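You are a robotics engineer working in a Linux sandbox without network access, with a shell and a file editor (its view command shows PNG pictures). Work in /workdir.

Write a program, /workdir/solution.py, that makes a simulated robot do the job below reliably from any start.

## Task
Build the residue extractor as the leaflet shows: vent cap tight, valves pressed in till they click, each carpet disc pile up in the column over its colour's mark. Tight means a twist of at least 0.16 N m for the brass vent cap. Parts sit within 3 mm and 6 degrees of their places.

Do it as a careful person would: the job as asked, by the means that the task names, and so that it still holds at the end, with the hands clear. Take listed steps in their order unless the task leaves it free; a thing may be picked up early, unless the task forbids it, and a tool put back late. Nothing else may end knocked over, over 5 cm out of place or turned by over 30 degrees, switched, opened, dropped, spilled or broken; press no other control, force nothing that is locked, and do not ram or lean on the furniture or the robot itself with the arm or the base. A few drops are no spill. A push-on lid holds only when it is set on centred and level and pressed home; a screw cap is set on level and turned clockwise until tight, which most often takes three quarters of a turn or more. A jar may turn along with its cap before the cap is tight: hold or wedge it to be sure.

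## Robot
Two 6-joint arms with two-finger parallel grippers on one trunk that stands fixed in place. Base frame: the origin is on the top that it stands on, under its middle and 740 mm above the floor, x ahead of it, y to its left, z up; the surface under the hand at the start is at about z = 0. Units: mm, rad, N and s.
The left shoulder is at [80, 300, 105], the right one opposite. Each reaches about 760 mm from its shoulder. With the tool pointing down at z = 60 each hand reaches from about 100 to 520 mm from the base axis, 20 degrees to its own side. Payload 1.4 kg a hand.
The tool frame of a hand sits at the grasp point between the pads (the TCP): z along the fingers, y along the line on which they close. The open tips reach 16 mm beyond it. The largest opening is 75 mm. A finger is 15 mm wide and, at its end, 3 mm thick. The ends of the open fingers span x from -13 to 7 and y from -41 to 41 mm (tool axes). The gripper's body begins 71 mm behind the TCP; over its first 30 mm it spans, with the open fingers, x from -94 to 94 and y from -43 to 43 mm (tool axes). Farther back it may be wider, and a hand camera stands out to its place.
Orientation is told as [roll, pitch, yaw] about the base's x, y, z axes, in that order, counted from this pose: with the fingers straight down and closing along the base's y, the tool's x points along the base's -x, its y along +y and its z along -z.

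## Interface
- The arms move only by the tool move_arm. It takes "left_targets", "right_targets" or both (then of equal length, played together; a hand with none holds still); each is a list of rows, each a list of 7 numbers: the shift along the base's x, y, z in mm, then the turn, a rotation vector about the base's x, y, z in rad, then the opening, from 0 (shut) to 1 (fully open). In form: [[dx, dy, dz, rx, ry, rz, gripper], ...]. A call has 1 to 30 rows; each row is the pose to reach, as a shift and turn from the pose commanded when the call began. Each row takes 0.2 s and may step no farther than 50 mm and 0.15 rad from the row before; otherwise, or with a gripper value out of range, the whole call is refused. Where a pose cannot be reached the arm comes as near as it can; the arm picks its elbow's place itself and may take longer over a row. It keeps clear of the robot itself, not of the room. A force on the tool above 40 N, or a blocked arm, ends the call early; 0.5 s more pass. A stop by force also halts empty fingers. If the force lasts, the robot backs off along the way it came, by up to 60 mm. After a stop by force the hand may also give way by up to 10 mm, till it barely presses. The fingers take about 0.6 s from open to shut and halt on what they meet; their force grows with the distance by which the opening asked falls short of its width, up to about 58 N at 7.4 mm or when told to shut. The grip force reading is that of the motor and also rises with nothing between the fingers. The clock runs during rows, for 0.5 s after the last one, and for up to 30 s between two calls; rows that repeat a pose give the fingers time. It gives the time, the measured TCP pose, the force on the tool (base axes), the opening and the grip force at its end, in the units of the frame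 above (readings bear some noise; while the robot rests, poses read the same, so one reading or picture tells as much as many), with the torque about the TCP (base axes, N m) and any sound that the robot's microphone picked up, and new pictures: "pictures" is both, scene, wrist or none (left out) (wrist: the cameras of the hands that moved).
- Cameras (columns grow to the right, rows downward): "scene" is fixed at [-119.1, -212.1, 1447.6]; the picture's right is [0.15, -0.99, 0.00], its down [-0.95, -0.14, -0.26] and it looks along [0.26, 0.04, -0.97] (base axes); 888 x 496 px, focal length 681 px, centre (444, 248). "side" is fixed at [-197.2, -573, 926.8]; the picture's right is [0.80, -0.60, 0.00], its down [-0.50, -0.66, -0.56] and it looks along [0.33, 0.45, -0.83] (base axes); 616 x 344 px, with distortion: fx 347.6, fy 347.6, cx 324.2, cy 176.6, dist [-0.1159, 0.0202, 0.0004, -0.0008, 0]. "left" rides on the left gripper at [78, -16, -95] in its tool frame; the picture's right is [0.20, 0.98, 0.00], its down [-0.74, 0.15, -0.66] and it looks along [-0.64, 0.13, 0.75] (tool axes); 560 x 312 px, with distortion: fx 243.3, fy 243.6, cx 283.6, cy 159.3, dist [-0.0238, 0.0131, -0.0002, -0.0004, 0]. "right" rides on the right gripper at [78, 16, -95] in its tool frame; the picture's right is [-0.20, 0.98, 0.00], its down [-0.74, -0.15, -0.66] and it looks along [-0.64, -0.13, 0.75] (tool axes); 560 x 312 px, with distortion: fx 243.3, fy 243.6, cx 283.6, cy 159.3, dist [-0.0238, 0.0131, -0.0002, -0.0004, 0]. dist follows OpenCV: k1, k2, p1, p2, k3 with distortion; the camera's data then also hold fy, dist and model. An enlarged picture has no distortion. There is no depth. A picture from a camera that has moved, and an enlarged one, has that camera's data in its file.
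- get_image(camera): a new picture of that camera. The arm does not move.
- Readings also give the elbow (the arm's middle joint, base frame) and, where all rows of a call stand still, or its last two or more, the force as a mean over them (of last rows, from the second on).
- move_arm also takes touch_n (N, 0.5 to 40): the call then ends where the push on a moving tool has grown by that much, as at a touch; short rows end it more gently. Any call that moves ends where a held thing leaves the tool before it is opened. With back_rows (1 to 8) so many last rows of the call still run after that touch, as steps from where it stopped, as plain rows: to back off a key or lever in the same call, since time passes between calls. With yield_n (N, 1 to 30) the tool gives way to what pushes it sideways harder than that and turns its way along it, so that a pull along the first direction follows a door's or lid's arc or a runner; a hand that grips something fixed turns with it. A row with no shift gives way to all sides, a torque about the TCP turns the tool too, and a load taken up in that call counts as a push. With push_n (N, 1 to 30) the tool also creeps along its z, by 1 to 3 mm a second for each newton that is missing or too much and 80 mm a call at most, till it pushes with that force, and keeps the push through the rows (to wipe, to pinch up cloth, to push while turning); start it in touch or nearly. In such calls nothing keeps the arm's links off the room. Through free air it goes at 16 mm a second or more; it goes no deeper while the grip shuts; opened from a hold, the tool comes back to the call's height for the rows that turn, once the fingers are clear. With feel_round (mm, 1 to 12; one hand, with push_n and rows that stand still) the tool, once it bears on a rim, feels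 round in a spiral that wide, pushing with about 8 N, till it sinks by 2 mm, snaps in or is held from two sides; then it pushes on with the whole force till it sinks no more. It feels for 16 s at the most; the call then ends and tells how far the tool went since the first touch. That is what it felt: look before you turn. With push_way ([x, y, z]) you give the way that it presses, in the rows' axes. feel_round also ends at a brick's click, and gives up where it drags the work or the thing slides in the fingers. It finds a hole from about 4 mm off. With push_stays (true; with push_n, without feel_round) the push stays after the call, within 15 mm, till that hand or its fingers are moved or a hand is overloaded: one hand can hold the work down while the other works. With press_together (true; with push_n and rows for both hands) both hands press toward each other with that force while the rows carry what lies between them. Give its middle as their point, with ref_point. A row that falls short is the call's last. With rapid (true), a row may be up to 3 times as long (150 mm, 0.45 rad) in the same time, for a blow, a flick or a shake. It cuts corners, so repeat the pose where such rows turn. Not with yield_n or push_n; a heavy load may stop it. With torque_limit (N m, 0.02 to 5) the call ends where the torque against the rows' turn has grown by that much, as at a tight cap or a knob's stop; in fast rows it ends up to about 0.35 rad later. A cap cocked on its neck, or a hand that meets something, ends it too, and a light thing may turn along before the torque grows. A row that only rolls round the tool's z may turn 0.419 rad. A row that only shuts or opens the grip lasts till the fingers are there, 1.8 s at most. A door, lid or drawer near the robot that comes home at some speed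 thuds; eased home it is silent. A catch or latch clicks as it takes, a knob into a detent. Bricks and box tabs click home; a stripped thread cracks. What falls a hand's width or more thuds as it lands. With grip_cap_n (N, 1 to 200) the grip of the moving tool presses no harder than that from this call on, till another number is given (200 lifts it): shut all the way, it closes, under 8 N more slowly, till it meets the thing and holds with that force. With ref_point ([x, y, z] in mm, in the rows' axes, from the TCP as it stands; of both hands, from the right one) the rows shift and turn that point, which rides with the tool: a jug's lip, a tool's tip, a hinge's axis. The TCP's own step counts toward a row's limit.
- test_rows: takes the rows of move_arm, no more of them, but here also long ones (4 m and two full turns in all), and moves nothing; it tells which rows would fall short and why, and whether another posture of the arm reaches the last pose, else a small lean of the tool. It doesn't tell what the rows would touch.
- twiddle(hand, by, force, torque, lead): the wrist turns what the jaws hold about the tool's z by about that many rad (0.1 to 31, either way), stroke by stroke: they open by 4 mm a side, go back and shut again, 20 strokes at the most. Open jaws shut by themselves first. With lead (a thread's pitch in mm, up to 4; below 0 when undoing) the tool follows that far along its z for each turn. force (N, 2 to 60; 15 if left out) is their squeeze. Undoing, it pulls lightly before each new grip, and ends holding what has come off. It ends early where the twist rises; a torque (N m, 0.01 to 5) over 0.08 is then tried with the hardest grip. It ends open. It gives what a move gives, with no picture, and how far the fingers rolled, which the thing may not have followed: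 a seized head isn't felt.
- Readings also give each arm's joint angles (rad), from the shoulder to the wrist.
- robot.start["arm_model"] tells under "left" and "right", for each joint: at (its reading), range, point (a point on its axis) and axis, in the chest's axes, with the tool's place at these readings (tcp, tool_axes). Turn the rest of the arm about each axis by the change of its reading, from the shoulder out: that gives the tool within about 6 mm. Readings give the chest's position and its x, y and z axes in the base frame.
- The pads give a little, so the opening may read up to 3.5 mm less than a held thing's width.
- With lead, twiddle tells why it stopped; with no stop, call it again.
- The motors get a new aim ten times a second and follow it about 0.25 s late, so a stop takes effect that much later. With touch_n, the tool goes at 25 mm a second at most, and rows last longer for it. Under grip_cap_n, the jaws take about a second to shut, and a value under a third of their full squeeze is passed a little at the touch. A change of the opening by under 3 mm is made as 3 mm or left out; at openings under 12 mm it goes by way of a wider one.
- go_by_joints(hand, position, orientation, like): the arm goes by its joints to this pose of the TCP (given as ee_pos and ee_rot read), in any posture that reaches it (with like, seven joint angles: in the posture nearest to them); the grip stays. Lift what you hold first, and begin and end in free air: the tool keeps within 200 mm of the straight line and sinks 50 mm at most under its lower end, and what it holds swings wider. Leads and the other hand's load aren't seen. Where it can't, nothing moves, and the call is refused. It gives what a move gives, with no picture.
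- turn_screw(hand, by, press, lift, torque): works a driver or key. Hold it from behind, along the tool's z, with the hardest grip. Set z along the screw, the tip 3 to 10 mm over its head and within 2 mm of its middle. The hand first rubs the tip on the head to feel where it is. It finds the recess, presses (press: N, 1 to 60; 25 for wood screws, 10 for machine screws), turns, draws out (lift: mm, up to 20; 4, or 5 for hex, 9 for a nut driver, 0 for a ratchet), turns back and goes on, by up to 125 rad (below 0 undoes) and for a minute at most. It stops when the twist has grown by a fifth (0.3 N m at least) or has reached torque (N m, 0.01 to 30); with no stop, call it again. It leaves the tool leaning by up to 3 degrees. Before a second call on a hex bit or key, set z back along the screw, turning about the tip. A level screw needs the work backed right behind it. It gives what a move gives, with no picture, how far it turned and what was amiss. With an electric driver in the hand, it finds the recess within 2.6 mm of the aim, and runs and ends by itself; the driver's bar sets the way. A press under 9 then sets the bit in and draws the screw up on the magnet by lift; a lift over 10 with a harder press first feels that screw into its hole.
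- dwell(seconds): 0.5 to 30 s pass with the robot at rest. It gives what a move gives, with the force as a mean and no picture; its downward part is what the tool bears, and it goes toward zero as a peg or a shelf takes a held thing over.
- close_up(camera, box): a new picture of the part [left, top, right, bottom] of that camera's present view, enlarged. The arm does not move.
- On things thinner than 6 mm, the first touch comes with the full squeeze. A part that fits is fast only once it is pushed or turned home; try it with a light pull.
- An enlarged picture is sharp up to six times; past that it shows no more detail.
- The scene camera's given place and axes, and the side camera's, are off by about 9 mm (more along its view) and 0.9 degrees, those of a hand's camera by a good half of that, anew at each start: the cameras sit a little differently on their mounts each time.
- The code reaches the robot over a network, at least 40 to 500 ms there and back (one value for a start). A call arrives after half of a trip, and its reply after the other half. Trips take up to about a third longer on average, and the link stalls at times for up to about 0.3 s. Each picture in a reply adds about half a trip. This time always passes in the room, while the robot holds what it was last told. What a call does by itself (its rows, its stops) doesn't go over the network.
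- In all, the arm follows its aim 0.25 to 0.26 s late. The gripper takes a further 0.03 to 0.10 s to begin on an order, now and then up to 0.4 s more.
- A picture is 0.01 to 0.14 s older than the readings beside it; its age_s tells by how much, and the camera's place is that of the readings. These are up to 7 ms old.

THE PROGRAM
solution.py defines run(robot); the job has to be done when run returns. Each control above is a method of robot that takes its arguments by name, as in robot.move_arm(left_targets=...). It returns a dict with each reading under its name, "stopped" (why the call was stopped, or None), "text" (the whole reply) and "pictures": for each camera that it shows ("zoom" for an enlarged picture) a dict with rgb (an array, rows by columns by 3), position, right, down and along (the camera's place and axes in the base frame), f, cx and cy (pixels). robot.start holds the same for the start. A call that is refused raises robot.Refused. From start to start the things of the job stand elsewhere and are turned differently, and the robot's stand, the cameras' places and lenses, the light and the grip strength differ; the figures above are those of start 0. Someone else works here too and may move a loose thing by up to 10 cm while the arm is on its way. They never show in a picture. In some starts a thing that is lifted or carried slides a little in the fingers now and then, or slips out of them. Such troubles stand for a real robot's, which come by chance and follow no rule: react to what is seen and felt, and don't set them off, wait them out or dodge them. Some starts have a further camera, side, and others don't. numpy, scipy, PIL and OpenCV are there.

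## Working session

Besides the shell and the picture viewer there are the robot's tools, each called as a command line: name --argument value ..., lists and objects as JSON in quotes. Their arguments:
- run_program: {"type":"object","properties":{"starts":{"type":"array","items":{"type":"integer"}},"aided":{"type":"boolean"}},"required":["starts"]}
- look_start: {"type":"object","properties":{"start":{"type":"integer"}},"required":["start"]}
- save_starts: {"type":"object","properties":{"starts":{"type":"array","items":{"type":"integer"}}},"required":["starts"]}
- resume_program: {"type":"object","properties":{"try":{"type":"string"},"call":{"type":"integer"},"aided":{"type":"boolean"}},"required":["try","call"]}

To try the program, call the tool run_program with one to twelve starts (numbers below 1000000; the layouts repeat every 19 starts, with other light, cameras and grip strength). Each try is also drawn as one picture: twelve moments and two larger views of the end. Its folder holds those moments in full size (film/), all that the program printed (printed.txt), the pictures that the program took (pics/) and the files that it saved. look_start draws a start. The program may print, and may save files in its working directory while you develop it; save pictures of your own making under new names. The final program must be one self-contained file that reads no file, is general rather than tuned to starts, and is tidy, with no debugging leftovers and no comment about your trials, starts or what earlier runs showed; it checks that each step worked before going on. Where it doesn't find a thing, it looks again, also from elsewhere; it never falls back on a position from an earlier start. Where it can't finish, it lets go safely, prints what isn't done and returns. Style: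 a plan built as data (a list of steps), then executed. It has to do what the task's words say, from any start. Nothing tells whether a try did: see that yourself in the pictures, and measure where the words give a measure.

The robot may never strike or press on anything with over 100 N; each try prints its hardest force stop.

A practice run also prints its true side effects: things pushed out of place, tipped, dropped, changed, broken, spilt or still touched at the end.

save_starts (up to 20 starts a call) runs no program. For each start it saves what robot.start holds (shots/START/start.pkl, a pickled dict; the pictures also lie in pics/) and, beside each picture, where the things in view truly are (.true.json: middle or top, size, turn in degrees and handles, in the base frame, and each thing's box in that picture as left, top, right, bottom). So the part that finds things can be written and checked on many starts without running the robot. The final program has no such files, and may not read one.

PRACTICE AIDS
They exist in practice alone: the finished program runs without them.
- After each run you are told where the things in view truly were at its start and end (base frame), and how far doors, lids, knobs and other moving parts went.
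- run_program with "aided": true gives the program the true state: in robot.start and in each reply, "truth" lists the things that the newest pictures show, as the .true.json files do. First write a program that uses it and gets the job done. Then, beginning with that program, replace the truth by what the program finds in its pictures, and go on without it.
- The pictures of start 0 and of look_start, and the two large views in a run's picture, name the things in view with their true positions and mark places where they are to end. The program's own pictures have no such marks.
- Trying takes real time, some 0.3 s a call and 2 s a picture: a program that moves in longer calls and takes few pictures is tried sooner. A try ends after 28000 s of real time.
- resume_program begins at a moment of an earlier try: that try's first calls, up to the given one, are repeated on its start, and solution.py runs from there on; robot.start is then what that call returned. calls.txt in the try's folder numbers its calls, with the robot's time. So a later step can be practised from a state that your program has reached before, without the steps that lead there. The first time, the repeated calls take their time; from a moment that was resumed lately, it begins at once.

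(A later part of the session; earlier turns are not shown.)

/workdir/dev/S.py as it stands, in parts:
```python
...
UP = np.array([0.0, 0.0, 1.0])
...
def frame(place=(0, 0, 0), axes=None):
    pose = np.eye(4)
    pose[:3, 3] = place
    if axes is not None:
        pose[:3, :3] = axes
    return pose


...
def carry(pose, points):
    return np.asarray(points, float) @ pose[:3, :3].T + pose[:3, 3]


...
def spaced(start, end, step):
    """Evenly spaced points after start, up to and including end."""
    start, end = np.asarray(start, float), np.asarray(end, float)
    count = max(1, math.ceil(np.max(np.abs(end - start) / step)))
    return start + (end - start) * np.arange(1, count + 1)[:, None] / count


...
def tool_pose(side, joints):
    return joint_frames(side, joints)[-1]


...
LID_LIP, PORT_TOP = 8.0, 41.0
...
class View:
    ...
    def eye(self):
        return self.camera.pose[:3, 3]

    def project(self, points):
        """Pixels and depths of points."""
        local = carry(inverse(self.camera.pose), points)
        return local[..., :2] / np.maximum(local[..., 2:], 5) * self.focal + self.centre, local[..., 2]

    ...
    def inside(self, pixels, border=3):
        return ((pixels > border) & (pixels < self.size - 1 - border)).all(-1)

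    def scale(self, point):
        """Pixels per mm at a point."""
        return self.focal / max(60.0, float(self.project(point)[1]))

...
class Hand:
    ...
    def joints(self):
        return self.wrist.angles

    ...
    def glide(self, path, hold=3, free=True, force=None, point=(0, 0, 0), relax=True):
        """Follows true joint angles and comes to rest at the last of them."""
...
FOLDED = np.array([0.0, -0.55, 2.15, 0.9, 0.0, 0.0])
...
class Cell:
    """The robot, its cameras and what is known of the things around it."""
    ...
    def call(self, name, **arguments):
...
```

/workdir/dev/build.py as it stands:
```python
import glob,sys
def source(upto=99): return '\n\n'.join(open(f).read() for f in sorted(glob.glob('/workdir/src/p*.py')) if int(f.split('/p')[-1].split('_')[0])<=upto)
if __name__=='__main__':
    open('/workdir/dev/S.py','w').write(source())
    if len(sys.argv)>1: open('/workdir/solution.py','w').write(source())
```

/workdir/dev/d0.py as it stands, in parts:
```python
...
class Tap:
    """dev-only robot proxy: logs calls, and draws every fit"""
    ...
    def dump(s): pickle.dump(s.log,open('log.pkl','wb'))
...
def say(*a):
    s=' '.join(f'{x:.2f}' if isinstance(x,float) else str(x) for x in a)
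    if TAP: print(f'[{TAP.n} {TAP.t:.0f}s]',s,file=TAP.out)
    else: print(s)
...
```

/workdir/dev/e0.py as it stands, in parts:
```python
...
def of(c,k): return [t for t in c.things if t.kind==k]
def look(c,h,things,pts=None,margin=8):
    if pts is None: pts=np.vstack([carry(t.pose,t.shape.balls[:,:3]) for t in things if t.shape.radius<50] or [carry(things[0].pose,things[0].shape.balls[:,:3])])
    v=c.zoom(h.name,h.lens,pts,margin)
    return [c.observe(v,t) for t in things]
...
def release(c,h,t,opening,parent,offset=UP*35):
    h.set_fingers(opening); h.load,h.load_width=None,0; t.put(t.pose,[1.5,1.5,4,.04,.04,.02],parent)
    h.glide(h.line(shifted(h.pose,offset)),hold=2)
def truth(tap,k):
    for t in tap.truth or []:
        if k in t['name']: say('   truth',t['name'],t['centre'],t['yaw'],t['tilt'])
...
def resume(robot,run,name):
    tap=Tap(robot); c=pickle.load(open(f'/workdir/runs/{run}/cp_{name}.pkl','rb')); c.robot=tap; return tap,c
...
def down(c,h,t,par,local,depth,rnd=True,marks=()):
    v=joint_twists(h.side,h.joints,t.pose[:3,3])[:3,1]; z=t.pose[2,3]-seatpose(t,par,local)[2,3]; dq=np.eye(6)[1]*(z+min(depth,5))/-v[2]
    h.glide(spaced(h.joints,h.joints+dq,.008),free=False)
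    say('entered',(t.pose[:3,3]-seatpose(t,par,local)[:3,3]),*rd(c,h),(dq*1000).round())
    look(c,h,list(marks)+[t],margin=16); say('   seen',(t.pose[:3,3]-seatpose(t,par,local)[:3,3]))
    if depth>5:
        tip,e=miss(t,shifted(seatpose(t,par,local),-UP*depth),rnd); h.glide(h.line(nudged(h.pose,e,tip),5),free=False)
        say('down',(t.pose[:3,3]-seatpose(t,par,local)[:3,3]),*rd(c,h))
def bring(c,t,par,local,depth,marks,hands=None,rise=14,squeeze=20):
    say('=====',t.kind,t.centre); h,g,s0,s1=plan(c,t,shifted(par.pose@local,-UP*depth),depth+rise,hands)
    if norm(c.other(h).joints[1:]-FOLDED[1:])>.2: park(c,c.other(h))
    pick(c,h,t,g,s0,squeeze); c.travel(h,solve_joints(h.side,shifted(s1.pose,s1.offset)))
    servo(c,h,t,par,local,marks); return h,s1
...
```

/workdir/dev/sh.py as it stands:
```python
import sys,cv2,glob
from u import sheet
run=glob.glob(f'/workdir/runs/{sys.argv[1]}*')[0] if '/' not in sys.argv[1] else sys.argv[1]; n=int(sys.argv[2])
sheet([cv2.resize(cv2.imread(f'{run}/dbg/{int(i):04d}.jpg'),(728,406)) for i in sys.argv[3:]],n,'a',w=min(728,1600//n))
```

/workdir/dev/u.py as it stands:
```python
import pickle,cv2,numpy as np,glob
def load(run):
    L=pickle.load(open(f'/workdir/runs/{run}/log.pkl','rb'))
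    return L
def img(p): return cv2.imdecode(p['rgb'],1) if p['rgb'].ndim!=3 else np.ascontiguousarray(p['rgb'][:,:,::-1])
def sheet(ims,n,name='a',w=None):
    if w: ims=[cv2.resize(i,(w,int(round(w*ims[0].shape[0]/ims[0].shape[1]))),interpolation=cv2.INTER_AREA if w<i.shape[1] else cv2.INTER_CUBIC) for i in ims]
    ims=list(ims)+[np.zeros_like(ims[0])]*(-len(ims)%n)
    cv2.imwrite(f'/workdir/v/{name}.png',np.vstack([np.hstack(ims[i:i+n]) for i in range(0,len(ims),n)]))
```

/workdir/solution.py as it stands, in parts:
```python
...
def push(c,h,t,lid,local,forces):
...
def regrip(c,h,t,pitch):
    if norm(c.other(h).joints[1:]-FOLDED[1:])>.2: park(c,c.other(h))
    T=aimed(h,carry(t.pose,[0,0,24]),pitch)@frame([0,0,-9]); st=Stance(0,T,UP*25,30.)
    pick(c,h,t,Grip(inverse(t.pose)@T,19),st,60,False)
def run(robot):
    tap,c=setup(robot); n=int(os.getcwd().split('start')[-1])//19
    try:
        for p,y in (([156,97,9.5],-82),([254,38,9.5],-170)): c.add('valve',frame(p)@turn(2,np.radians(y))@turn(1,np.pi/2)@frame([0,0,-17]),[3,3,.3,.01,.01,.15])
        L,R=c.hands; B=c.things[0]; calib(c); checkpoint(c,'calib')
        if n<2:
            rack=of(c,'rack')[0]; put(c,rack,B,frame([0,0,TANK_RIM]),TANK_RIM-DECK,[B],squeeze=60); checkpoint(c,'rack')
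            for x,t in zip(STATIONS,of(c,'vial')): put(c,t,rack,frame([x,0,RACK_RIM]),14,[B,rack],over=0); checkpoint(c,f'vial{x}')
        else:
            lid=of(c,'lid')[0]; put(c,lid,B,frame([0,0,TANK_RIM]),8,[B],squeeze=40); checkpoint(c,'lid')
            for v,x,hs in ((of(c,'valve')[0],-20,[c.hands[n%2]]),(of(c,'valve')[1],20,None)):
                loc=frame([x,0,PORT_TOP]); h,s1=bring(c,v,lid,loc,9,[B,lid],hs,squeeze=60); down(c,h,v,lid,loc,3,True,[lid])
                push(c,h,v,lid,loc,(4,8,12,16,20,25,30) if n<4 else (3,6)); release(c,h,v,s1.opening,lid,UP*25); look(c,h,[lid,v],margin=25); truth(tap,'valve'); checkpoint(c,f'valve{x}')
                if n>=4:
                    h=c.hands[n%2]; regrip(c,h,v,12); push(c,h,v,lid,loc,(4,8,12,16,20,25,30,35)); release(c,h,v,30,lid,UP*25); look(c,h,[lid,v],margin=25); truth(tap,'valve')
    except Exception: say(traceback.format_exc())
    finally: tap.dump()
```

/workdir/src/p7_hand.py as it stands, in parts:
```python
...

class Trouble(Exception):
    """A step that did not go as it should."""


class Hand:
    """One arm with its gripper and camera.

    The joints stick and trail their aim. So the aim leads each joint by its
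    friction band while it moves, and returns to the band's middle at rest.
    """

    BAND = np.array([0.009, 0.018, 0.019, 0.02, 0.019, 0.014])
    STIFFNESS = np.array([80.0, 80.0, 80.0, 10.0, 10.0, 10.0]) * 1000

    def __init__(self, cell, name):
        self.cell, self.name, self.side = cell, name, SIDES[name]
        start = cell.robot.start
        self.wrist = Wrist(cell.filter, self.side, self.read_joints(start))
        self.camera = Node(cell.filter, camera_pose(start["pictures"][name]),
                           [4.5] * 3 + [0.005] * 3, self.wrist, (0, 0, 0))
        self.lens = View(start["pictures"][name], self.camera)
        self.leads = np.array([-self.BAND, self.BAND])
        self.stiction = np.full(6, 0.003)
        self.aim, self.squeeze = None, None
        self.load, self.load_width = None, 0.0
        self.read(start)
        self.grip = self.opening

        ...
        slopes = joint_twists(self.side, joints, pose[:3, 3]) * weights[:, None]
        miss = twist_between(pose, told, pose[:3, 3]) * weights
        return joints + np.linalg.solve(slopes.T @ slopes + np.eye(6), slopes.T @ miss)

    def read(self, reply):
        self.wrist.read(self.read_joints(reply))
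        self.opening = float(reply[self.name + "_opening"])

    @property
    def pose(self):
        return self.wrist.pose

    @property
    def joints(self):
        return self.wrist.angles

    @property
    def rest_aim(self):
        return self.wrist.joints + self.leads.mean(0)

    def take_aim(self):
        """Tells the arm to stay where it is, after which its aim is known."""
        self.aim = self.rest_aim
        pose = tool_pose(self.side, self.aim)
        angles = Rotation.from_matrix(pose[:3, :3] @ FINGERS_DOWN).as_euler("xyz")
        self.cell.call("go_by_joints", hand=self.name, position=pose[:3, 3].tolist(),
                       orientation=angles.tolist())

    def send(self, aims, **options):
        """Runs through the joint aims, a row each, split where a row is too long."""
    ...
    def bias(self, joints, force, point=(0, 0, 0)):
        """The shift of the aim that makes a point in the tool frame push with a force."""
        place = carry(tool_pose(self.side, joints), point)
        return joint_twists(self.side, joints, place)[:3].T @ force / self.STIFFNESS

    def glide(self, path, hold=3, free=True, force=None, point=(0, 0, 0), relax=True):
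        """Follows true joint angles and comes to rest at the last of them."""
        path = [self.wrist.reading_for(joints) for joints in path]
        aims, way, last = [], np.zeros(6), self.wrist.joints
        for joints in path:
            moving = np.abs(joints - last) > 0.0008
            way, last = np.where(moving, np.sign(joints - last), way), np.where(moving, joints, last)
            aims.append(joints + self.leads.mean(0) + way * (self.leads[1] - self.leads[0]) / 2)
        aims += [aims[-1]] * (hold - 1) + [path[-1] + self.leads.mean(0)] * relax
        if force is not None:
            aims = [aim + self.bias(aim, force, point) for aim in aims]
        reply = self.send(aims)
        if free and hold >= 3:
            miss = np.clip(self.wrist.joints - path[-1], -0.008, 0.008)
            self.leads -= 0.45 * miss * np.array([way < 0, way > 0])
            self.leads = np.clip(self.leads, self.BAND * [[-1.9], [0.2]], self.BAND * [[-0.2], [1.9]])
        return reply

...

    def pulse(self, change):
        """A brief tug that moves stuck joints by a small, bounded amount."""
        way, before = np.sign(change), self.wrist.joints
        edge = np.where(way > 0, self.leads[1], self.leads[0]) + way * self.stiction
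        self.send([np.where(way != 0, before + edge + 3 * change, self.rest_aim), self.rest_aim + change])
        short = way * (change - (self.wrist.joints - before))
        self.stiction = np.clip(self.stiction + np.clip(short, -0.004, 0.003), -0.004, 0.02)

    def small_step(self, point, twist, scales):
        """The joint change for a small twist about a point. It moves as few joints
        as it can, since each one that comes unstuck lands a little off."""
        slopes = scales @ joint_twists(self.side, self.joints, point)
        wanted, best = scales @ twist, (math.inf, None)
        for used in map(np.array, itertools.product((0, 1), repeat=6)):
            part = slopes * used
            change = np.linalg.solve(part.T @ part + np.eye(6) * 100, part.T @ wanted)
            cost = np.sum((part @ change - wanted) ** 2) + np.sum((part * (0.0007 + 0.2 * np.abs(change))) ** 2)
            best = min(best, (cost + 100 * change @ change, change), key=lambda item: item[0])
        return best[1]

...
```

```bash
cd /workdir; grep -v "truth\|pulse" runs/013_start0/out.txt | cut -c1-140 | sed -n 32,62p; cd dev; ls ../runs/013_start95/dbg | tr '\n' ' '; python sh.py /workdir/runs/013_start95 2 41 47 68 73
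```

```text
[46 63s]     fit base sup 0.66 n 166 sur 2 f 369 [ 0.4 -0.5 -0.3 -0.  -0.  -0.2]
[46 63s]     fit rack sup 0.73 n 340 sur 1 f 369 [-0.  -0.   0.  -0.  -0.1  0.1]
[46 63s] miss [ 1.4   0.48 -0.41] [ 0.46 -0.18 -0.3 ]
[54 70s]     fit base sup 0.68 n 168 sur 1 f 369 [ 0.4 -0.4 -0.5 -0.   0.  -0.1]
[54 70s]     fit rack sup 0.73 n 340 sur 2 f 369 [-0.  -0.1  0.  -0.1 -0.   0. ]
[54 70s] miss [ 1.62  0.33 -0.17] [ 0.52 -0.19 -0.16]
[62 77s]     fit base sup 0.66 n 167 sur 1 f 369 [ 0.2 -0.4 -0.5 -0.1  0.  -0.1]
[62 77s]     fit rack sup 0.73 n 340 sur 1 f 369 [-0. -0.  0. -0. -0.  0.]
[62 77s] miss [1.67 0.27 0.13] [ 0.76 -0.07 -0.15]
[70 87s] entered [-1.37 -0.42 -0.43] [-1.3 -0.4  1.5] [-0.25 -0.05 -0.09] [ 0. 28.  0.  0.  0.  0.]
[71 87s]     fit base sup 0.61 n 131 sur 3 f 243 [-0.1 -1.  -1.  -0.1  0.1 -0.2]
[71 87s]     fit rack sup 0.52 n 340 sur 11 f 243 [ 0.  -0.2  0.  -0.1  0.   0. ]
[71 87s]    seen [-1.42  0.39  0.64]
[72 91s] down [  1.62  15.38 -39.93] [-5.3  4.6 25. ] [-1.76  0.49 -0.35]
[75 96s]     fit base sup 0.55 n 244 sur 9 f 243 [ 0.8  2.5 -0.7  0.3 -0.3  0. ]
[75 96s]     fit rack sup 0.08 n 335 sur 22 f 243 [ 0.9 -3.7 10.2 -6.9  0.9  0.8]
[75 96s] seated [-17.29   2.16 -34.58] [ 0.06 -0.04  1.  ]
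[76 97s] CHECKPOINT rack 76
[76 97s] ===== vial [ 157. -217.   28.]
[76 97s] plan left 0.01 lean 32.00 [-6.8  0.  51.3]
[76 97s] plan right 0.02 lean 8.00 [-3.7  0.  53.6]
[80 109s]     fit vial sup 0.63 n 405 sur 7 f 600 [-3.2  3.7  5.6 -0.2  0.  -0.2]
[82 111s]     fit vial sup 0.66 n 415 sur 1 f 530 [-0.6 -0.2  0.5 -0.3 -0.1 -0.1]
[82 111s] at grasp [-0.16 -2.32  1.64]
[85 116s] closed 20.90 16.90 local [-1.1  -0.16 -0.24]
[86 117s] lifted 20.90
[88 121s]     fit base sup 0.67 n 270 sur 1 f 243 [ 0.6 -0.7  1.2 -0.2 -0.2 -0.1]
[88 121s]     fit rack sup 0.22 n 223 sur 10 f 243 [-0.3 -0.7 11.6  0.   0.7 -1.1]
[88 121s]     fit vial sup 0.45 n 144 sur 4 f 243 [ 2.  -1.4 -0.7 -0.4 -0.6 -0.1]
[89 121s]     fit vial sup 0.50 n 238 sur 7 f 483 [-0.1 -0.6 -0.2 -0.5 -0.2 -0.1]
[89 121s]     fit rack sup 0.23 n 283 sur 13 f 483 [-0.  -2.  13.1  0.7  0.3 -0.7]
0003.jpg 0005.jpg 0007.jpg 0012.jpg 0014.jpg 0016.jpg 0020.jpg 0022.jpg 0027.jpg 0029.jpg 0037.jpg 0041.jpg 0043.jpg 0047.jpg 0050.jpg 0052.jpg 0057.jpg 0058.jpg 0060.jpg 0062.jpg 0064.jpg 0066.jpg 0068.jpg 0073.jpg 0076.jpg 0078.jpg 0081.jpg 0083.jpg 0085.jpg 0087.jpg 0089.jpg 0094.jpg 
```

View /workdir/v/a.png

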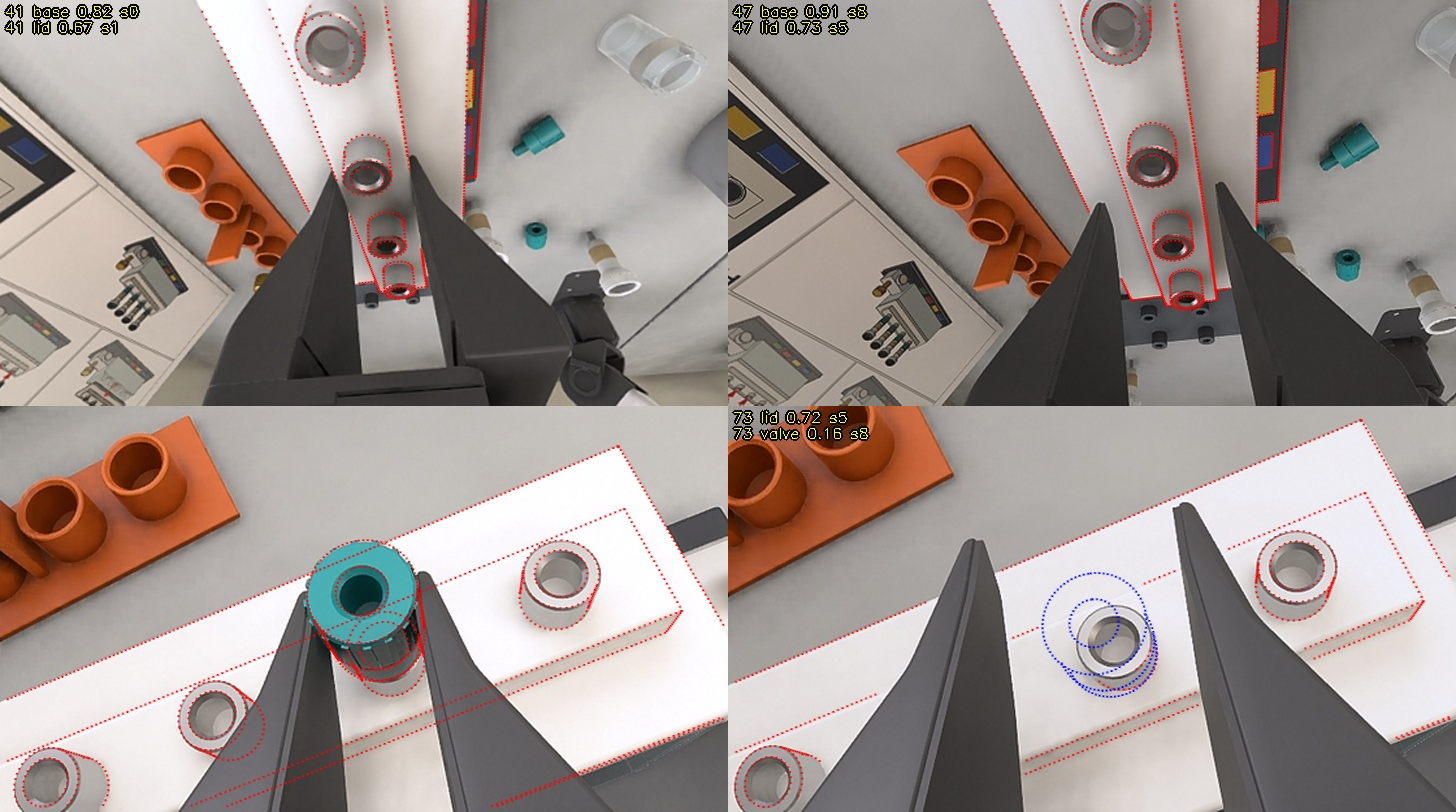

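```bash
cd /workdir; grep "pulse\|miss" runs/013_start0/out.txt | cut -c1-140 | sed -n 1,42p;  grep "pulse\|miss" runs/013_start76/out.txt | cut -c1-140 | sed -n 2,18p; cd dev; python - <<'E'
from d0 import *
L=load('013_start0')
for n in range(47,58):
    m,k,r=L[n]
    if m=='move_arm':
        print(n,np.array(r['right_joint angles']).round(3).tolist(),r['right_ee_pos'],r['right_ee_rot'],r['right_force'])
E
```

```text
[24 40s]       pulse [ 0.   3.1  0.   0.  -3.   1.3] [-0.1  2.9 -0.8  0.1 -1.1  1.3]
[28 46s] hover miss [ -1.17   2.16 -10.17] [ 0.44 -0.18 -0.24] local [18.02 -0.19 58.05] [ 114.45 -114.37  -23.97]
[30 48s] miss [ 2.57  1.47 -0.87] [ 0.07 -0.08 -0.12]
[31 49s]       pulse [ 0.   9.6 -5.  -5.1  3.4  1.1] [ -1.7  16.3 -14.2   7.1   2.4  -0.2]
[32 50s]       pulse [ 0.   0.   0.  -4.9  0.   1.3] [ 0.4 -0.   0.  -0.  -0.1 -0.3]
[33 52s]       pulse [ 0.   0.   0.  -4.9  0.   1.3] [ 0.9 -0.   0.   0.1  0.3  0.4]
[34 52s]       pulse [ 0.  0.  0. -5.  0.  1.] [ 0.6  0.1 -0.3 -0.  -0.1  0.3]
[35 54s]       pulse [ 0.   0.   0.  -4.8  0.   0. ] [ 0.5 -0.1  0.3  0.  -0.2 -0.7]
[36 54s]       pulse [ 0.  -0.9  0.  -5.1  0.   0. ] [ 0.8 -0.1 -0.1  0.2  0.1  0.4]
[37 56s]       pulse [ 0.   0.   0.  -5.   1.8  1.1] [-1.4  0.3  0.  -0.3  0.1 -0.2]
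[38 56s] miss [ 1.28  0.74 -0.79] [ 0.34 -0.18 -0.19]
[39 57s]       pulse [ 0.   3.4  0.  -4.4  2.2  3. ] [-0.6  0.  -0.  -0.1  0.2 -0.3]
[40 58s]       pulse [ 0.   3.2  0.  -4.4  1.3  3. ] [ 0.4  0.2  0.1 -0.2 -0.1  0.2]
[41 59s]       pulse [ 0.   2.9  0.  -4.3  1.6  2.8] [0. 0. 0. 0. 0. 0.]
[42 60s]       pulse [ 0.   2.9  0.  -4.3  1.6  2.8] [ 0.3 -0.   0.   0.  -0.1  0.2]
[43 61s]       pulse [ 0.   2.9  0.  -4.3  2.1  2.9] [ 0.3  0.6 -0.6  0.4 -0.1  0.2]
[44 62s]       pulse [ 0.   2.4  0.  -4.1  2.5  2.8] [ 0.1  0.9  0.7 -0.4  1.7 -0.2]
[45 63s]       pulse [ 0.   0.   0.  -4.3  0.   2.3] [-0.2  0.4 -0.9  0.7  0.   0.4]
[46 63s] miss [ 1.4   0.48 -0.41] [ 0.46 -0.18 -0.3 ]
[47 64s]       pulse [ 0.   2.1  0.  -3.9  3.6  4.5] [-0.2  0.6  0.9 -0.7  1.5  0. ]
[48 65s]       pulse [ 0.   0.   0.  -4.1  1.6  4.3] [ 0.6  0.5 -1.   0.7  0.1  1.3]
[49 66s]       pulse [ 0.   0.   0.  -4.   1.7  3.3] [ 1.1  0.1 -0.2  0.6  0.3  1.6]
[50 67s]       pulse [ 0.   0.   0.  -4.3  2.1  2. ] [-0.  -0.1  0.1 -0.1 -0.3  0.9]
[51 68s]       pulse [ 0.   0.   0.  -4.3  2.3  1. ] [-0.6  0.  -0.  -0.1  0.2 -0.3]
[52 69s]       pulse [ 0.   0.   0.  -4.3  1.4  0.9] [-0.4 -0.4  0.3  0.1  0.1  0.8]
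[53 70s]       pulse [ 0.   0.   0.  -4.7  0.   0. ] [ 0.9  0.4 -0.3 -0.  -0.3 -0.5]
[54 70s] miss [ 1.62  0.33 -0.17] [ 0.52 -0.19 -0.16]
[55 71s]       pulse [ 0.   1.5  0.  -4.5  4.2  1.8] [ 1.1  1.8 -0.1  0.3  3.   1.2]
[56 72s]       pulse [ 0.   0.   0.  -4.7  2.1  1.2] [ 1.4 -0.1  0.5 -0.6  0.8 -0.4]
[57 73s]       pulse [ 0.  -1.1  0.  -4.4  2.6  2. ] [ 0.8 -1.   0.2  0.2  0.   1.3]
[58 74s]       pulse [ 0.  -1.1  0.  -4.7  3.3  1.2] [-0.1 -0.1  0.1  0.1  0.  -0.1]
[59 75s]       pulse [ 0.  -1.1  0.  -4.9  3.1  1.2] [-1.7  0.1 -0.  -0.  -0.1  0.2]
[60 76s]       pulse [ 0.   0.  -1.5 -3.8  1.2  0. ] [ 2.1  0.1 -0.  -0.  -0.   0. ]
[61 77s]       pulse [ 0.   0.  -1.5 -3.5  3.   0.9] [ 1.  -0.1 -0.1  0.1  1.4  0.4]
[62 77s] miss [1.67 0.27 0.13] [ 0.76 -0.07 -0.15]
[63 79s]       pulse [ 0.   0.   0.  -4.5  4.5  1.5] [-0.9  0.  -0.  -0.1 -0.3 -0.4]
[64 80s]       pulse [ 0.   0.   0.  -4.5  3.7  1.4] [-0.9 -0.1  0.1  0.1  0.3  0.5]
[65 81s]       pulse [ 0.   0.   0.  -4.9  2.2  0. ] [-1.   0.4 -0.   0.1  0.  -1.2]
[66 82s]       pulse [ 0.   0.   0.  -5.1  1.   0. ] [ 1.7  0.1 -0.   0.   0.4  0.8]
[67 83s]       pulse [ 0.   0.   0.  -5.   1.9  0. ] [ 0.3 -0.   0.   0.  -0.1  0.2]
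[68 84s]       pulse [ 0.   0.   0.  -5.   2.4  0. ] [-0.8 -0.  -0.  -0.2 -0.1 -1.4]
[69 85s]       pulse [ 0.   0.   0.  -4.8  1.6  0.7] [-0.3  0.  -0.  -0.   0.1 -0.2]
[28 52s] hover miss [ 4.78  2.36 -3.19] [ 0.88 -2.02 -0.14] local [ 1.47  0.18 33.64] [   0.19 -172.15    0.62]
[30 54s] miss [3.79 0.92 2.03] [ 0.02 -1.25 -0.07]
[31 55s]       pulse [ 0.   0.  -8.1 -4.7  9.4  0. ] [  0.2   1.   -2.  -10.4  10.5  -0.5]
[32 56s]       pulse [ 0.  -6.7  0.   0.   0.   0. ] [-0.3 -0.7  0.6 -1.1  0.5 -1. ]
[33 58s]       pulse [ 0.  -6.6  0.   0.  -1.5  1.5] [-0.1 -0.5  0.7 -0.6 -1.   3.9]
[34 59s]       pulse [ 0.  -6.6  0.   0.  -1.1  0. ] [ 0.7 -1.3  0.2  0.3 -0.1 -0.6]
[35 60s]       pulse [ 0.  -5.5  0.   0.   0.   0. ] [ 0.  -1.5  0.8 -0.2  0.6  0.1]
[36 60s] miss [-0.06  3.23  2.46] [ 0.34 -0.36  0.1 ]
[37 61s]       pulse [ 1.8 -4.9 -5.1 -2.6 -9.4  0. ] [  1.8  -3.7  -1.9  -2.1 -14.    0.2]
[38 62s]       pulse [ 0.  -0.8 -4.   0.   0.   0. ] [-2.3  0.4  0.2 -0.3  0.   0.3]
[39 63s]       pulse [ 0.  -1.6 -3.7  0.  -1.5 -1.2] [-0.  -0.1 -4.  -0.4 -2.5 -0.2]
[40 63s] miss [ 0.48 -0.26  0.54] [-0.76 -0.41  0.03]
[55 94s]       pulse [ 0.  -4.6  0.  -9.6  5.7  0. ] [ -1.3  -0.5  -0.8 -10.2   1.2  -0.1]
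[60 104s] hover miss [-0.42  0.13 -8.16] [-2.41  0.23  0.  ] local [24.76  0.17  8.69] [ 10.92 -83.24 -11.57]
[62 106s] miss [-0.18 -0.11  0.87] [ 0.09 -0.33 -0.  ]
47 [0.791, -0.086, 0.0, 1.803, 1.086, 1.868, 0.726] [284.1, -102.6, 153.4] [0.018, -0.447, 0.009] [-0.7, 1.4, 1.5]
48 [0.791, -0.086, 0.0, 1.801, 1.086, 1.868, 0.728] [284.0, -102.4, 153.5] [0.018, -0.447, 0.009] [-0.8, -0.2, -1.0]
49 [0.792, -0.086, 0.0, 1.801, 1.087, 1.868, 0.73] [283.8, -102.2, 153.5] [0.018, -0.447, 0.009] [-1.0, 0.2, 1.0]
50 [0.792, -0.086, 0.0, 1.801, 1.087, 1.868, 0.73] [283.7, -102.1, 153.5] [0.019, -0.447, 0.007] [-0.8, 0.5, 0.6]
51 [0.792, -0.086, 0.0, 1.801, 1.087, 1.868, 0.73] [283.9, -102.3, 153.5] [0.019, -0.447, 0.007] [-1.1, -1.3, 0.4]
52 [0.792, -0.087, 0.0, 1.801, 1.087, 1.868, 0.73] [283.9, -102.4, 153.5] [0.019, -0.447, 0.005] [-0.2, 1.1, 0.8]
53 [0.792, -0.086, 0.0, 1.801, 1.087, 1.868, 0.73] [283.7, -102.1, 153.5] [0.019, -0.447, 0.007] [0.0, -0.4, 0.0]
55 [0.794, -0.084, 0.0, 1.801, 1.087, 1.871, 0.731] [283.9, -102.2, 153.1] [0.016, -0.447, 0.007] [-1.0, 1.1, 1.3]
56 [0.796, -0.084, 0.0, 1.801, 1.087, 1.871, 0.731] [283.8, -102.1, 152.9] [0.016, -0.449, 0.009] [-0.1, -0.1, 0.5]
57 [0.796, -0.086, 0.0, 1.801, 1.087, 1.871, 0.733] [283.6, -101.9, 153.1] [0.016, -0.449, 0.009] [-0.4, -0.1, 0.1]
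```

```bash
cd /workdir; python - <<'E'
s=open('src/p7_hand.py').read()
a=s.index('    def pulse'); b=s.index('    def small_step')
s=s[:a]+'''    def pulse(self, change):
        """A brief tug that moves stuck joints by a small, bounded amount."""
        way, before = np.sign(change), self.wrist.joints
        tug = np.where(way > 0, self.leads[1], self.leads[0]) + way * 0.003 + change / self.RESPONSE
        self.send([np.where(way != 0, before + self.sag + tug, self.rest_aim), self.rest_aim + change])
        short = (change - (self.wrist.joints - before)) / self.RESPONSE
        self.learn(way, 0.7 * np.clip(short, -0.016, 0.016))

    def learn(self, way, shift):
        """Shifts the edges of the friction bands that the joints just ran on."""
        self.leads += shift * np.array([way < 0, way > 0]) + 0.4 * shift * np.array([way > 0, way < 0])
        middle, half = self.leads.mean(0), (self.leads[1] - self.leads[0]) / 2
        self.leads = np.clip(middle, -0.04, 0.04) + np.outer([-1, 1], np.clip(half, 0.6 * self.BAND, 1.7 * self.BAND))

'''+s[b:]
s=s.replace('''        self.stiction = np.full(6, 0.003)
''','')
s=s.replace('''    STIFFNESS =''','''    RESPONSE = np.array([0.38, 0.55, 0.55, 0.33, 0.33, 0.38])
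    STIFFNESS =''')
s=s.replace('''    @property
    def rest_aim(self):
        return self.wrist.joints + self.leads.mean(0)
''','''    @property
    def sag(self):
        return self.sag_at(self.joints)

    def sag_at(self, joints):
        if not self.load:
            return np.zeros(6)
        return self.bias(joints, UP * WEIGHTS.get(self.load.kind, 0.1), carry(self.load.local, self.load.middle))

    @property
    def rest_aim(self):
        return self.wrist.joints + self.leads.mean(0) + self.sag
''')
s=s.replace('''        if force is not None:
            aims = [aim + self.bias(aim, force, point) for aim in aims]
        reply = self.send(aims)
        if free and hold >= 3:
            miss = np.clip(self.wrist.joints - path[-1], -0.008, 0.008)
            self.leads -= 0.45 * miss * np.array([way < 0, way > 0])
            self.leads = np.clip(self.leads, self.BAND * [[-1.9], [0.2]], self.BAND * [[-0.2], [1.9]])
''','''        if force is not None:
            aims = [aim + self.bias(aim, force, point) for aim in aims]
        reply = self.send([aim + self.sag_at(aim) for aim in aims])
        if free and hold >= 3:
            self.learn(way, 0.45 * np.clip(path[-1] - self.wrist.joints, -0.012, 0.012))
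''')
s=s.replace('''class Trouble''','''WEIGHTS = {"rack": 0.8, "lid": 1.6, "cap": 0.4}


class Trouble''')
open('src/p7_hand.py','w').write(s)
s=open('solution.py').read()
s=s[:s.index('def run')]+'''def run(robot):
    tap,c=resume(robot,'013_start76','valve-20')
    try:
        L,R=c.hands; lid=of(c,'lid')[0]; v=of(c,'valve')[0]; loc=frame([-20,0,PORT_TOP]); h=R
        regrip(c,h,v,12); push(c,h,v,lid,loc,(4,8,12,16,20,25,30,35)); release(c,h,v,36,lid,UP*25); look(c,h,[lid,v],margin=25); truth(tap,'valve')
        v=of(c,'valve')[1]; loc=frame([20,0,PORT_TOP]); h,s1=bring(c,v,lid,loc,9,[c.things[0],lid],None,squeeze=60); down(c,h,v,lid,loc,3,True,[lid])
        push(c,h,v,lid,loc,(4,8,11,14,17,20,24)); release(c,h,v,40,lid,UP*25); look(c,h,[lid,v],margin=25); truth(tap,'valve')
    except Exception: say(traceback.format_exc())
    finally: tap.dump()
'''
open('solution.py','w').write(s)
E
cd dev; python build.py; cat > /tmp/w.py <<'E'
from d0 import *
for run in ('011_start38','011_start57','013_start76','013_start95','013_start0','013_start19','011_start19'):
    L=load(run); F=[]
    for m,k,r in L:
        if m=='move_arm' and 'right_targets' in k and r['right_opening']<30 and r['right_finger_force']>20 and r['right_ee_pos'][2]>60: F.append(r['right_force'][2])
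    print(run,np.round(F[:8],1))
E
PYTHONPATH=. python /tmp/w.py
```

```text
Traceback (most recent call last):
  File "/tmp/w.py", line 1, in <module>
    from d0 import *
  File "/workdir/dev/d0.py", line 1, in <module>
    import pickle,cv2,numpy as np,glob,time,json
ModuleNotFoundError: No module named 'cv2'
```

resume_program --try "013_start76" --call 73 --aided true

```text
start 76: the program ran to its end; ended at 152 s after 28 calls; force stops 0; side effects: none; picture: runs/014_start76/film.png
truly, at the start (base frame, mm): orange vial rack middle [435.0, -8.0, 31.0], turned -83.0 degrees; white extractor lid middle [452.0, -270.0, 21.0], turned -80.0 degrees; collecting vial middle [157.0, -217.0, 28.0], turned -144.0 degrees; filter column middle [489.0, 264.0, 34.0], turned -159.0 degrees; blue carpet disc middle [206.0, -507.0, 7.0], turned -50.0 degrees; collecting vial middle [134.0, -425.0, 28.0], turned 143.0 degrees; filter column middle [402.0, 263.0, 34.0], turned 126.0 degrees; yellow carpet disc middle [401.0, -402.0, 10.0], turned -180.0 degrees; collecting vial middle [139.0, -99.0, 28.0], turned 180.0 degrees; filter column middle [222.0, 36.0, 34.0], turned -166.0 degrees; red carpet disc middle [454.0, -411.0, 7.0], turned -65.0 degrees; collecting vial middle [244.0, -337.0, 28.0], turned -111.0 degrees; filter column middle [95.0, 114.0, 34.0], turned 6.0 degrees; green carpet disc middle [420.0, -458.0, 7.0], turned 37.0 degrees; teal flow valve middle [179.0, -35.0, 10.0], turned -144.0 degrees; teal flow valve middle [318.0, 69.0, 10.0], turned -85.0 degrees
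truly, at the end (base frame, mm): orange vial rack middle [435.0, -8.0, 31.0], turned -83.0 degrees; white extractor lid middle [290.0, -110.0, 101.0], turned 90.0 degrees; filter column middle [489.0, 264.0, 34.0], turned -159.0 degrees; blue carpet disc middle [206.0, -507.0, 7.0], turned -50.0 degrees; collecting vial middle [134.0, -425.0, 28.0], turned 143.0 degrees; filter column middle [402.0, 263.0, 34.0], turned 126.0 degrees; yellow carpet disc middle [401.0, -402.0, 10.0], turned -180.0 degrees; collecting vial middle [139.0, -99.0, 28.0], turned 180.0 degrees; filter column middle [222.0, 36.0, 34.0], turned -166.0 degrees; red carpet disc middle [454.0, -411.0, 7.0], turned -65.0 degrees; collecting vial middle [244.0, -337.0, 28.0], turned -111.0 degrees; filter column middle [95.0, 114.0, 34.0], turned 6.0 degrees; green carpet disc middle [420.0, -458.0, 7.0], turned 37.0 degrees; teal flow valve middle [290.0, -129.0, 127.0], turned 134.0 degrees; teal flow valve middle [318.0, 69.0, 10.0], turned -85.0 degrees; teal flow valve middle [155.0, 98.0, 10.0], turned -82.0 degrees
```

```bash
cd /workdir; grep -v "pulse\|fit" runs/014_start76/out.txt | cut -c1-200 | head -40; ls runs/014_start76/dbg | tr '\n' ' '
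```

```text
[5 130s] at grasp [-1.53  0.29  1.29]
[7 133s] closed 17.90 58.40 local [ 0.62  0.43 -0.98]
[8 134s] press 4 [-0.38  0.07 -1.1 ] [-0.   -0.01  1.  ] [-3.  -2.8  0.9] [ 0.03 -0.08 -0.02] [ 1. 19. -3. 10. -0.  0.] 17.90
[9 134s]      seen [-0.44 -0.1  -2.29] [0.04 0.02 1.  ] 0.52 0.69
[10 136s] press 8 [-0.55 -0.09 -2.73] [ 0.   -0.01  1.  ] [-2.5 -2.3  2.9] [-0.01 -0.05  0.  ] [ 0. 27.  9.  9. -0.  0.] 17.90
[11 136s]      seen [-0.56  0.11 -3.81] [0.04 0.   1.  ] 0.52 0.70
[12 138s] press 12 [-0.61 -0.02 -4.84] [ 0.01 -0.01  1.  ] [-2.3 -1.5  5.7] [-0.03 -0.03 -0.02] [ 1. 33. 22. 10.  1. -0.] 17.90
[13 138s]      seen [-0.33  0.39 -5.89] [ 0.03 -0.02  1.  ] 0.53 0.69
[14 139s] press 16 [-1.15  0.04 -5.68] [ 0.01 -0.01  1.  ] [-1.3 -0.5 10. ] [-0.03  0.07  0.  ] [-2. 45. 32. 10.  2. -1.] 17.90
[15 139s]      seen [-0.68  0.23 -6.62] [ 0.04 -0.    1.  ] 0.54 0.69
[16 141s] press 20 [-1.26  0.09 -7.08] [ 0.02 -0.    1.  ] [-2.1 -1.1 12.8] [-0.03 -0.01 -0.01] [ 0. 54. 44. 11.  4. -0.] 17.90
[17 141s]      seen [-0.56  0.53 -7.38] [ 0.04 -0.01  1.  ] 0.52 0.69
[18 142s]   ! move_arm None ['heard: snap']
[18 142s] press 25 [ -1.64  -0.11 -10.83] [0.03 0.   1.  ] [ 0.   1.4 17.1] [-0.02  0.13 -0.02] [-1. 58. 58. 10.  3. -1.] 17.90
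[19 142s]      seen [ -0.27   0.18 -11.91] [ 0.03 -0.03  1.  ] 0.61 0.68
[20 144s] press 30 [ -1.85  -0.   -11.2 ] [0.03 0.   1.  ] [-1.  -0.6 20.1] [0.08 0.09 0.  ] [-1. 75. 73. 11.  6. -0.] 17.90
[21 144s]      seen [ -0.27   0.2  -11.9 ] [ 0.03 -0.03  1.  ] 0.61 0.68
[22 146s] press 35 [ -3.21  -1.04 -14.59] [0.04 0.01 1.  ] [-0.4  0.4 24.8] [-0.01  0.09  0.01] [-0. 85. 81. 12.  6. -1.] 17.90
[23 146s]      seen [ -0.32   0.2  -11.85] [ 0.03 -0.03  1.  ] 0.61 0.69
[28 151s]    truth teal flow valve [290.0, -129.0, 127.0] 134.00 1
[28 151s]    truth teal flow valve [318.0, 69.0, 10.0] -85.00 90
[28 151s] ===== valve [318.  69.  10.]
[28 151s] Traceback (most recent call last):
  File "solution.py", line 22, in run
    v=of(c,'valve')[1]; loc=frame([20,0,PORT_TOP]); h,s1=bring(c,v,lid,loc,9,[c.things[0],lid],None,squeeze=60); down(c,h,v,lid,loc,3,True,[lid])
                                                         ~~~~~^^^^^^^^^^^^^^^^^^^^^^^^^^^^^^^^^^^^^^^^^^^^^^^^^
  File "/workdir/dev/e0.py", line 104, in bring
    say('=====',t.kind,t.centre); h,g,s0,s1=plan(c,t,shifted(par.pose@local,-UP*depth),depth+rise,hands)
                                  ^^^^^^^^^
ValueError: not enough values to unpack (expected 4, got 0)

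0003.jpg 0005.jpg 0009.jpg 0011.jpg 0013.jpg 0015.jpg 0017.jpg 0019.jpg 0021.jpg 0023.jpg 0028.jpg 
```

```bash
cd /workdir/dev; ls ../shots | tr '\n' ' '; python - <<'E'
import cv2,glob
from u import sheet
ims=[]
for n in (0,3,10,12,17,18):
    im=cv2.imread(glob.glob(f'/workdir/shots/{n}/pics/*scene.png')[0]); cv2.putText(im,str(n),(5,25),0,.9,(0,255,255),2); ims.append(im)
sheet(ims,2,'a')
E
```

```text
0 1 10 11 12 13 14 15 16 17 18 2 3 4 5 6 7 8 9 
```

View /workdir/v/a.png

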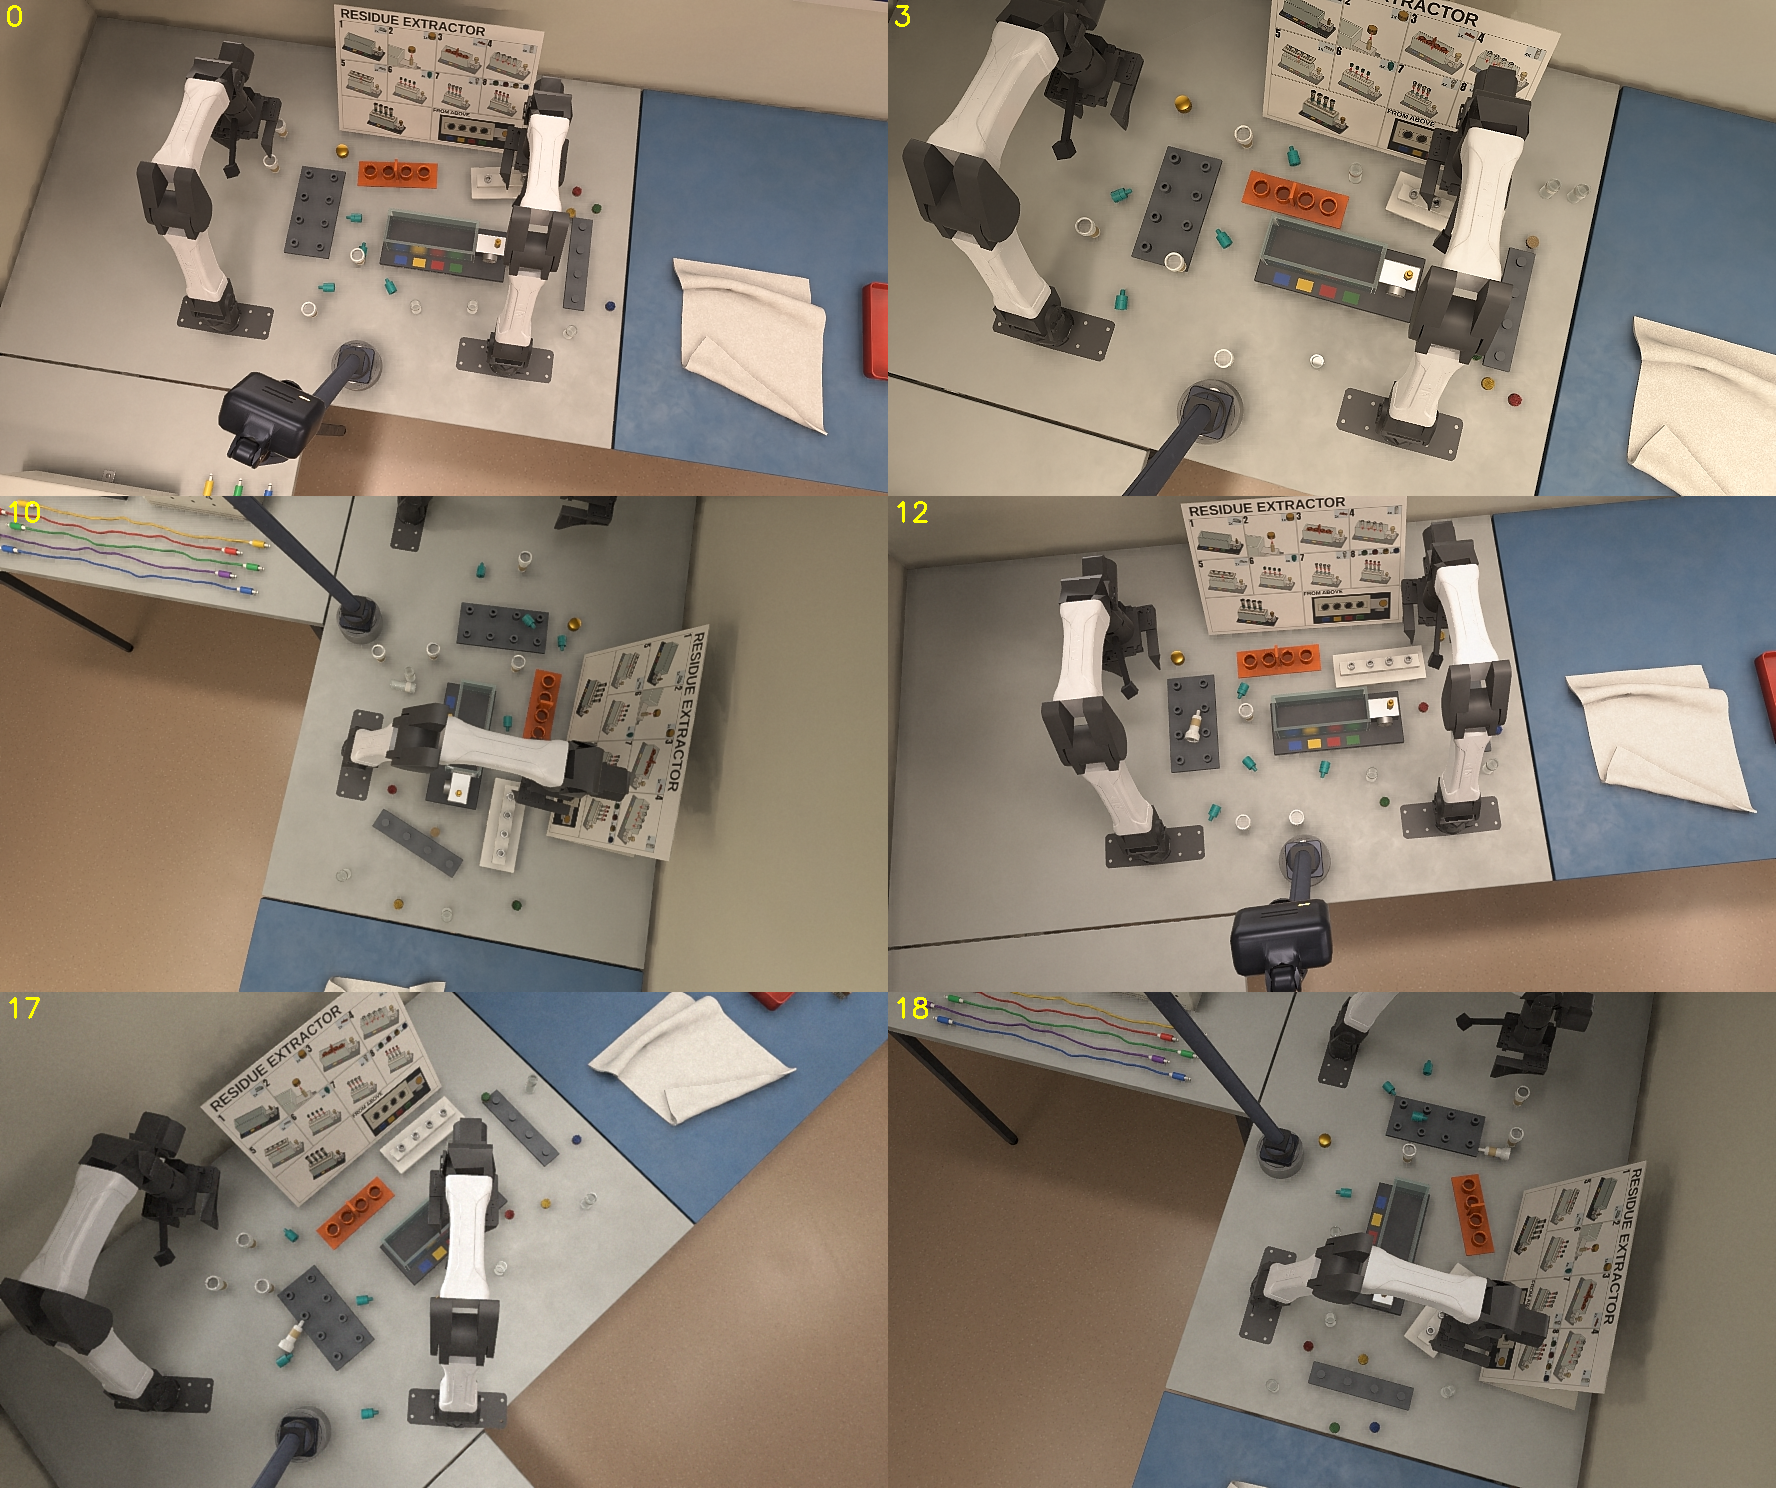

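```bash
cd /workdir; cat > solution.py <<'E'
import sys,traceback,os; sys.path.insert(0,'/workdir/dev')
from d0 import *
TABLE=np.array([(x,y,0) for x in range(-40,800,20) for y in range(-900,620,20) if min(math.hypot(x-60,y-300*s) for s in (1,-1))<720],float)
def tiles(c,name,lens,points,scale):
    px=lens.project(points)[0]; px=px[lens.inside(px)]
    z=float(np.clip(scale/lens.scale(np.array([300,-100,0.])),1,5)); tile=lens.size/z; n=np.ceil(np.ptp(px,axis=0)/(tile-2)); out=[]
    for i,j in itertools.product(*[range(int(k)) for k in n]):
        low=np.clip(px.min(0)+(tile-2)*[i,j],0,lens.size-tile)
        if ((px>low)&(px<low+tile)).all(1).any(): c.call('close_up',camera=name,box=np.r_[low,low+tile].tolist())
def run(robot):
    tap=Tap(robot); c=Cell(tap); L,R=c.hands
    try:
        for h in c.hands:
            up=h.joints-np.eye(6)[1]*.25; mid=np.r_[h.joints[0],FOLDED[1:]]; g=np.r_[.9 if h.side>0 else -1.3,FOLDED[1:]]
            h.glide(np.vstack([spaced(h.joints,up,.11),spaced(up,mid,.11),spaced(mid,g,.11)]))
        tiles(c,'scene',c.lenses['scene'],TABLE,1.6)
        for n in c.lenses: c.call('get_image',camera=n)
        for h,a in ((L,-.3),(R,.25)): h.glide(spaced(h.joints,np.r_[a,FOLDED[1:]],.11))
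        tiles(c,'scene',c.lenses['scene'],TABLE,1.6)
        for n in c.lenses: c.call('get_image',camera=n)
        for h in c.hands:
            for a in ((-1,-.3,.4) if h.side>0 else (.9,0,-.9)):
                h.glide(spaced(h.joints,np.array([a,-.35,1.55,1.45,0,0]),.11)); c.call('get_image',camera=h.name)
    except Exception: say(traceback.format_exc())
    finally: tap.dump()
E
cd dev; python -c "
from d0 import *
for q in ([0,-.35,1.55,1.45,0,0],FOLDED):
    T=tool_pose(1,np.array(q)); print(T[:3,3],carry(T,[78,0,-95]),T[:3,:3]@[-.64,0,.75])"
```

```text
[270.72 300.   265.08] [157.12 300.   312.01] [ 0.92  0.   -0.36]
[297.22 300.   164.04] [177.88 300.   193.47] [ 0.96  0.   -0.22]
```

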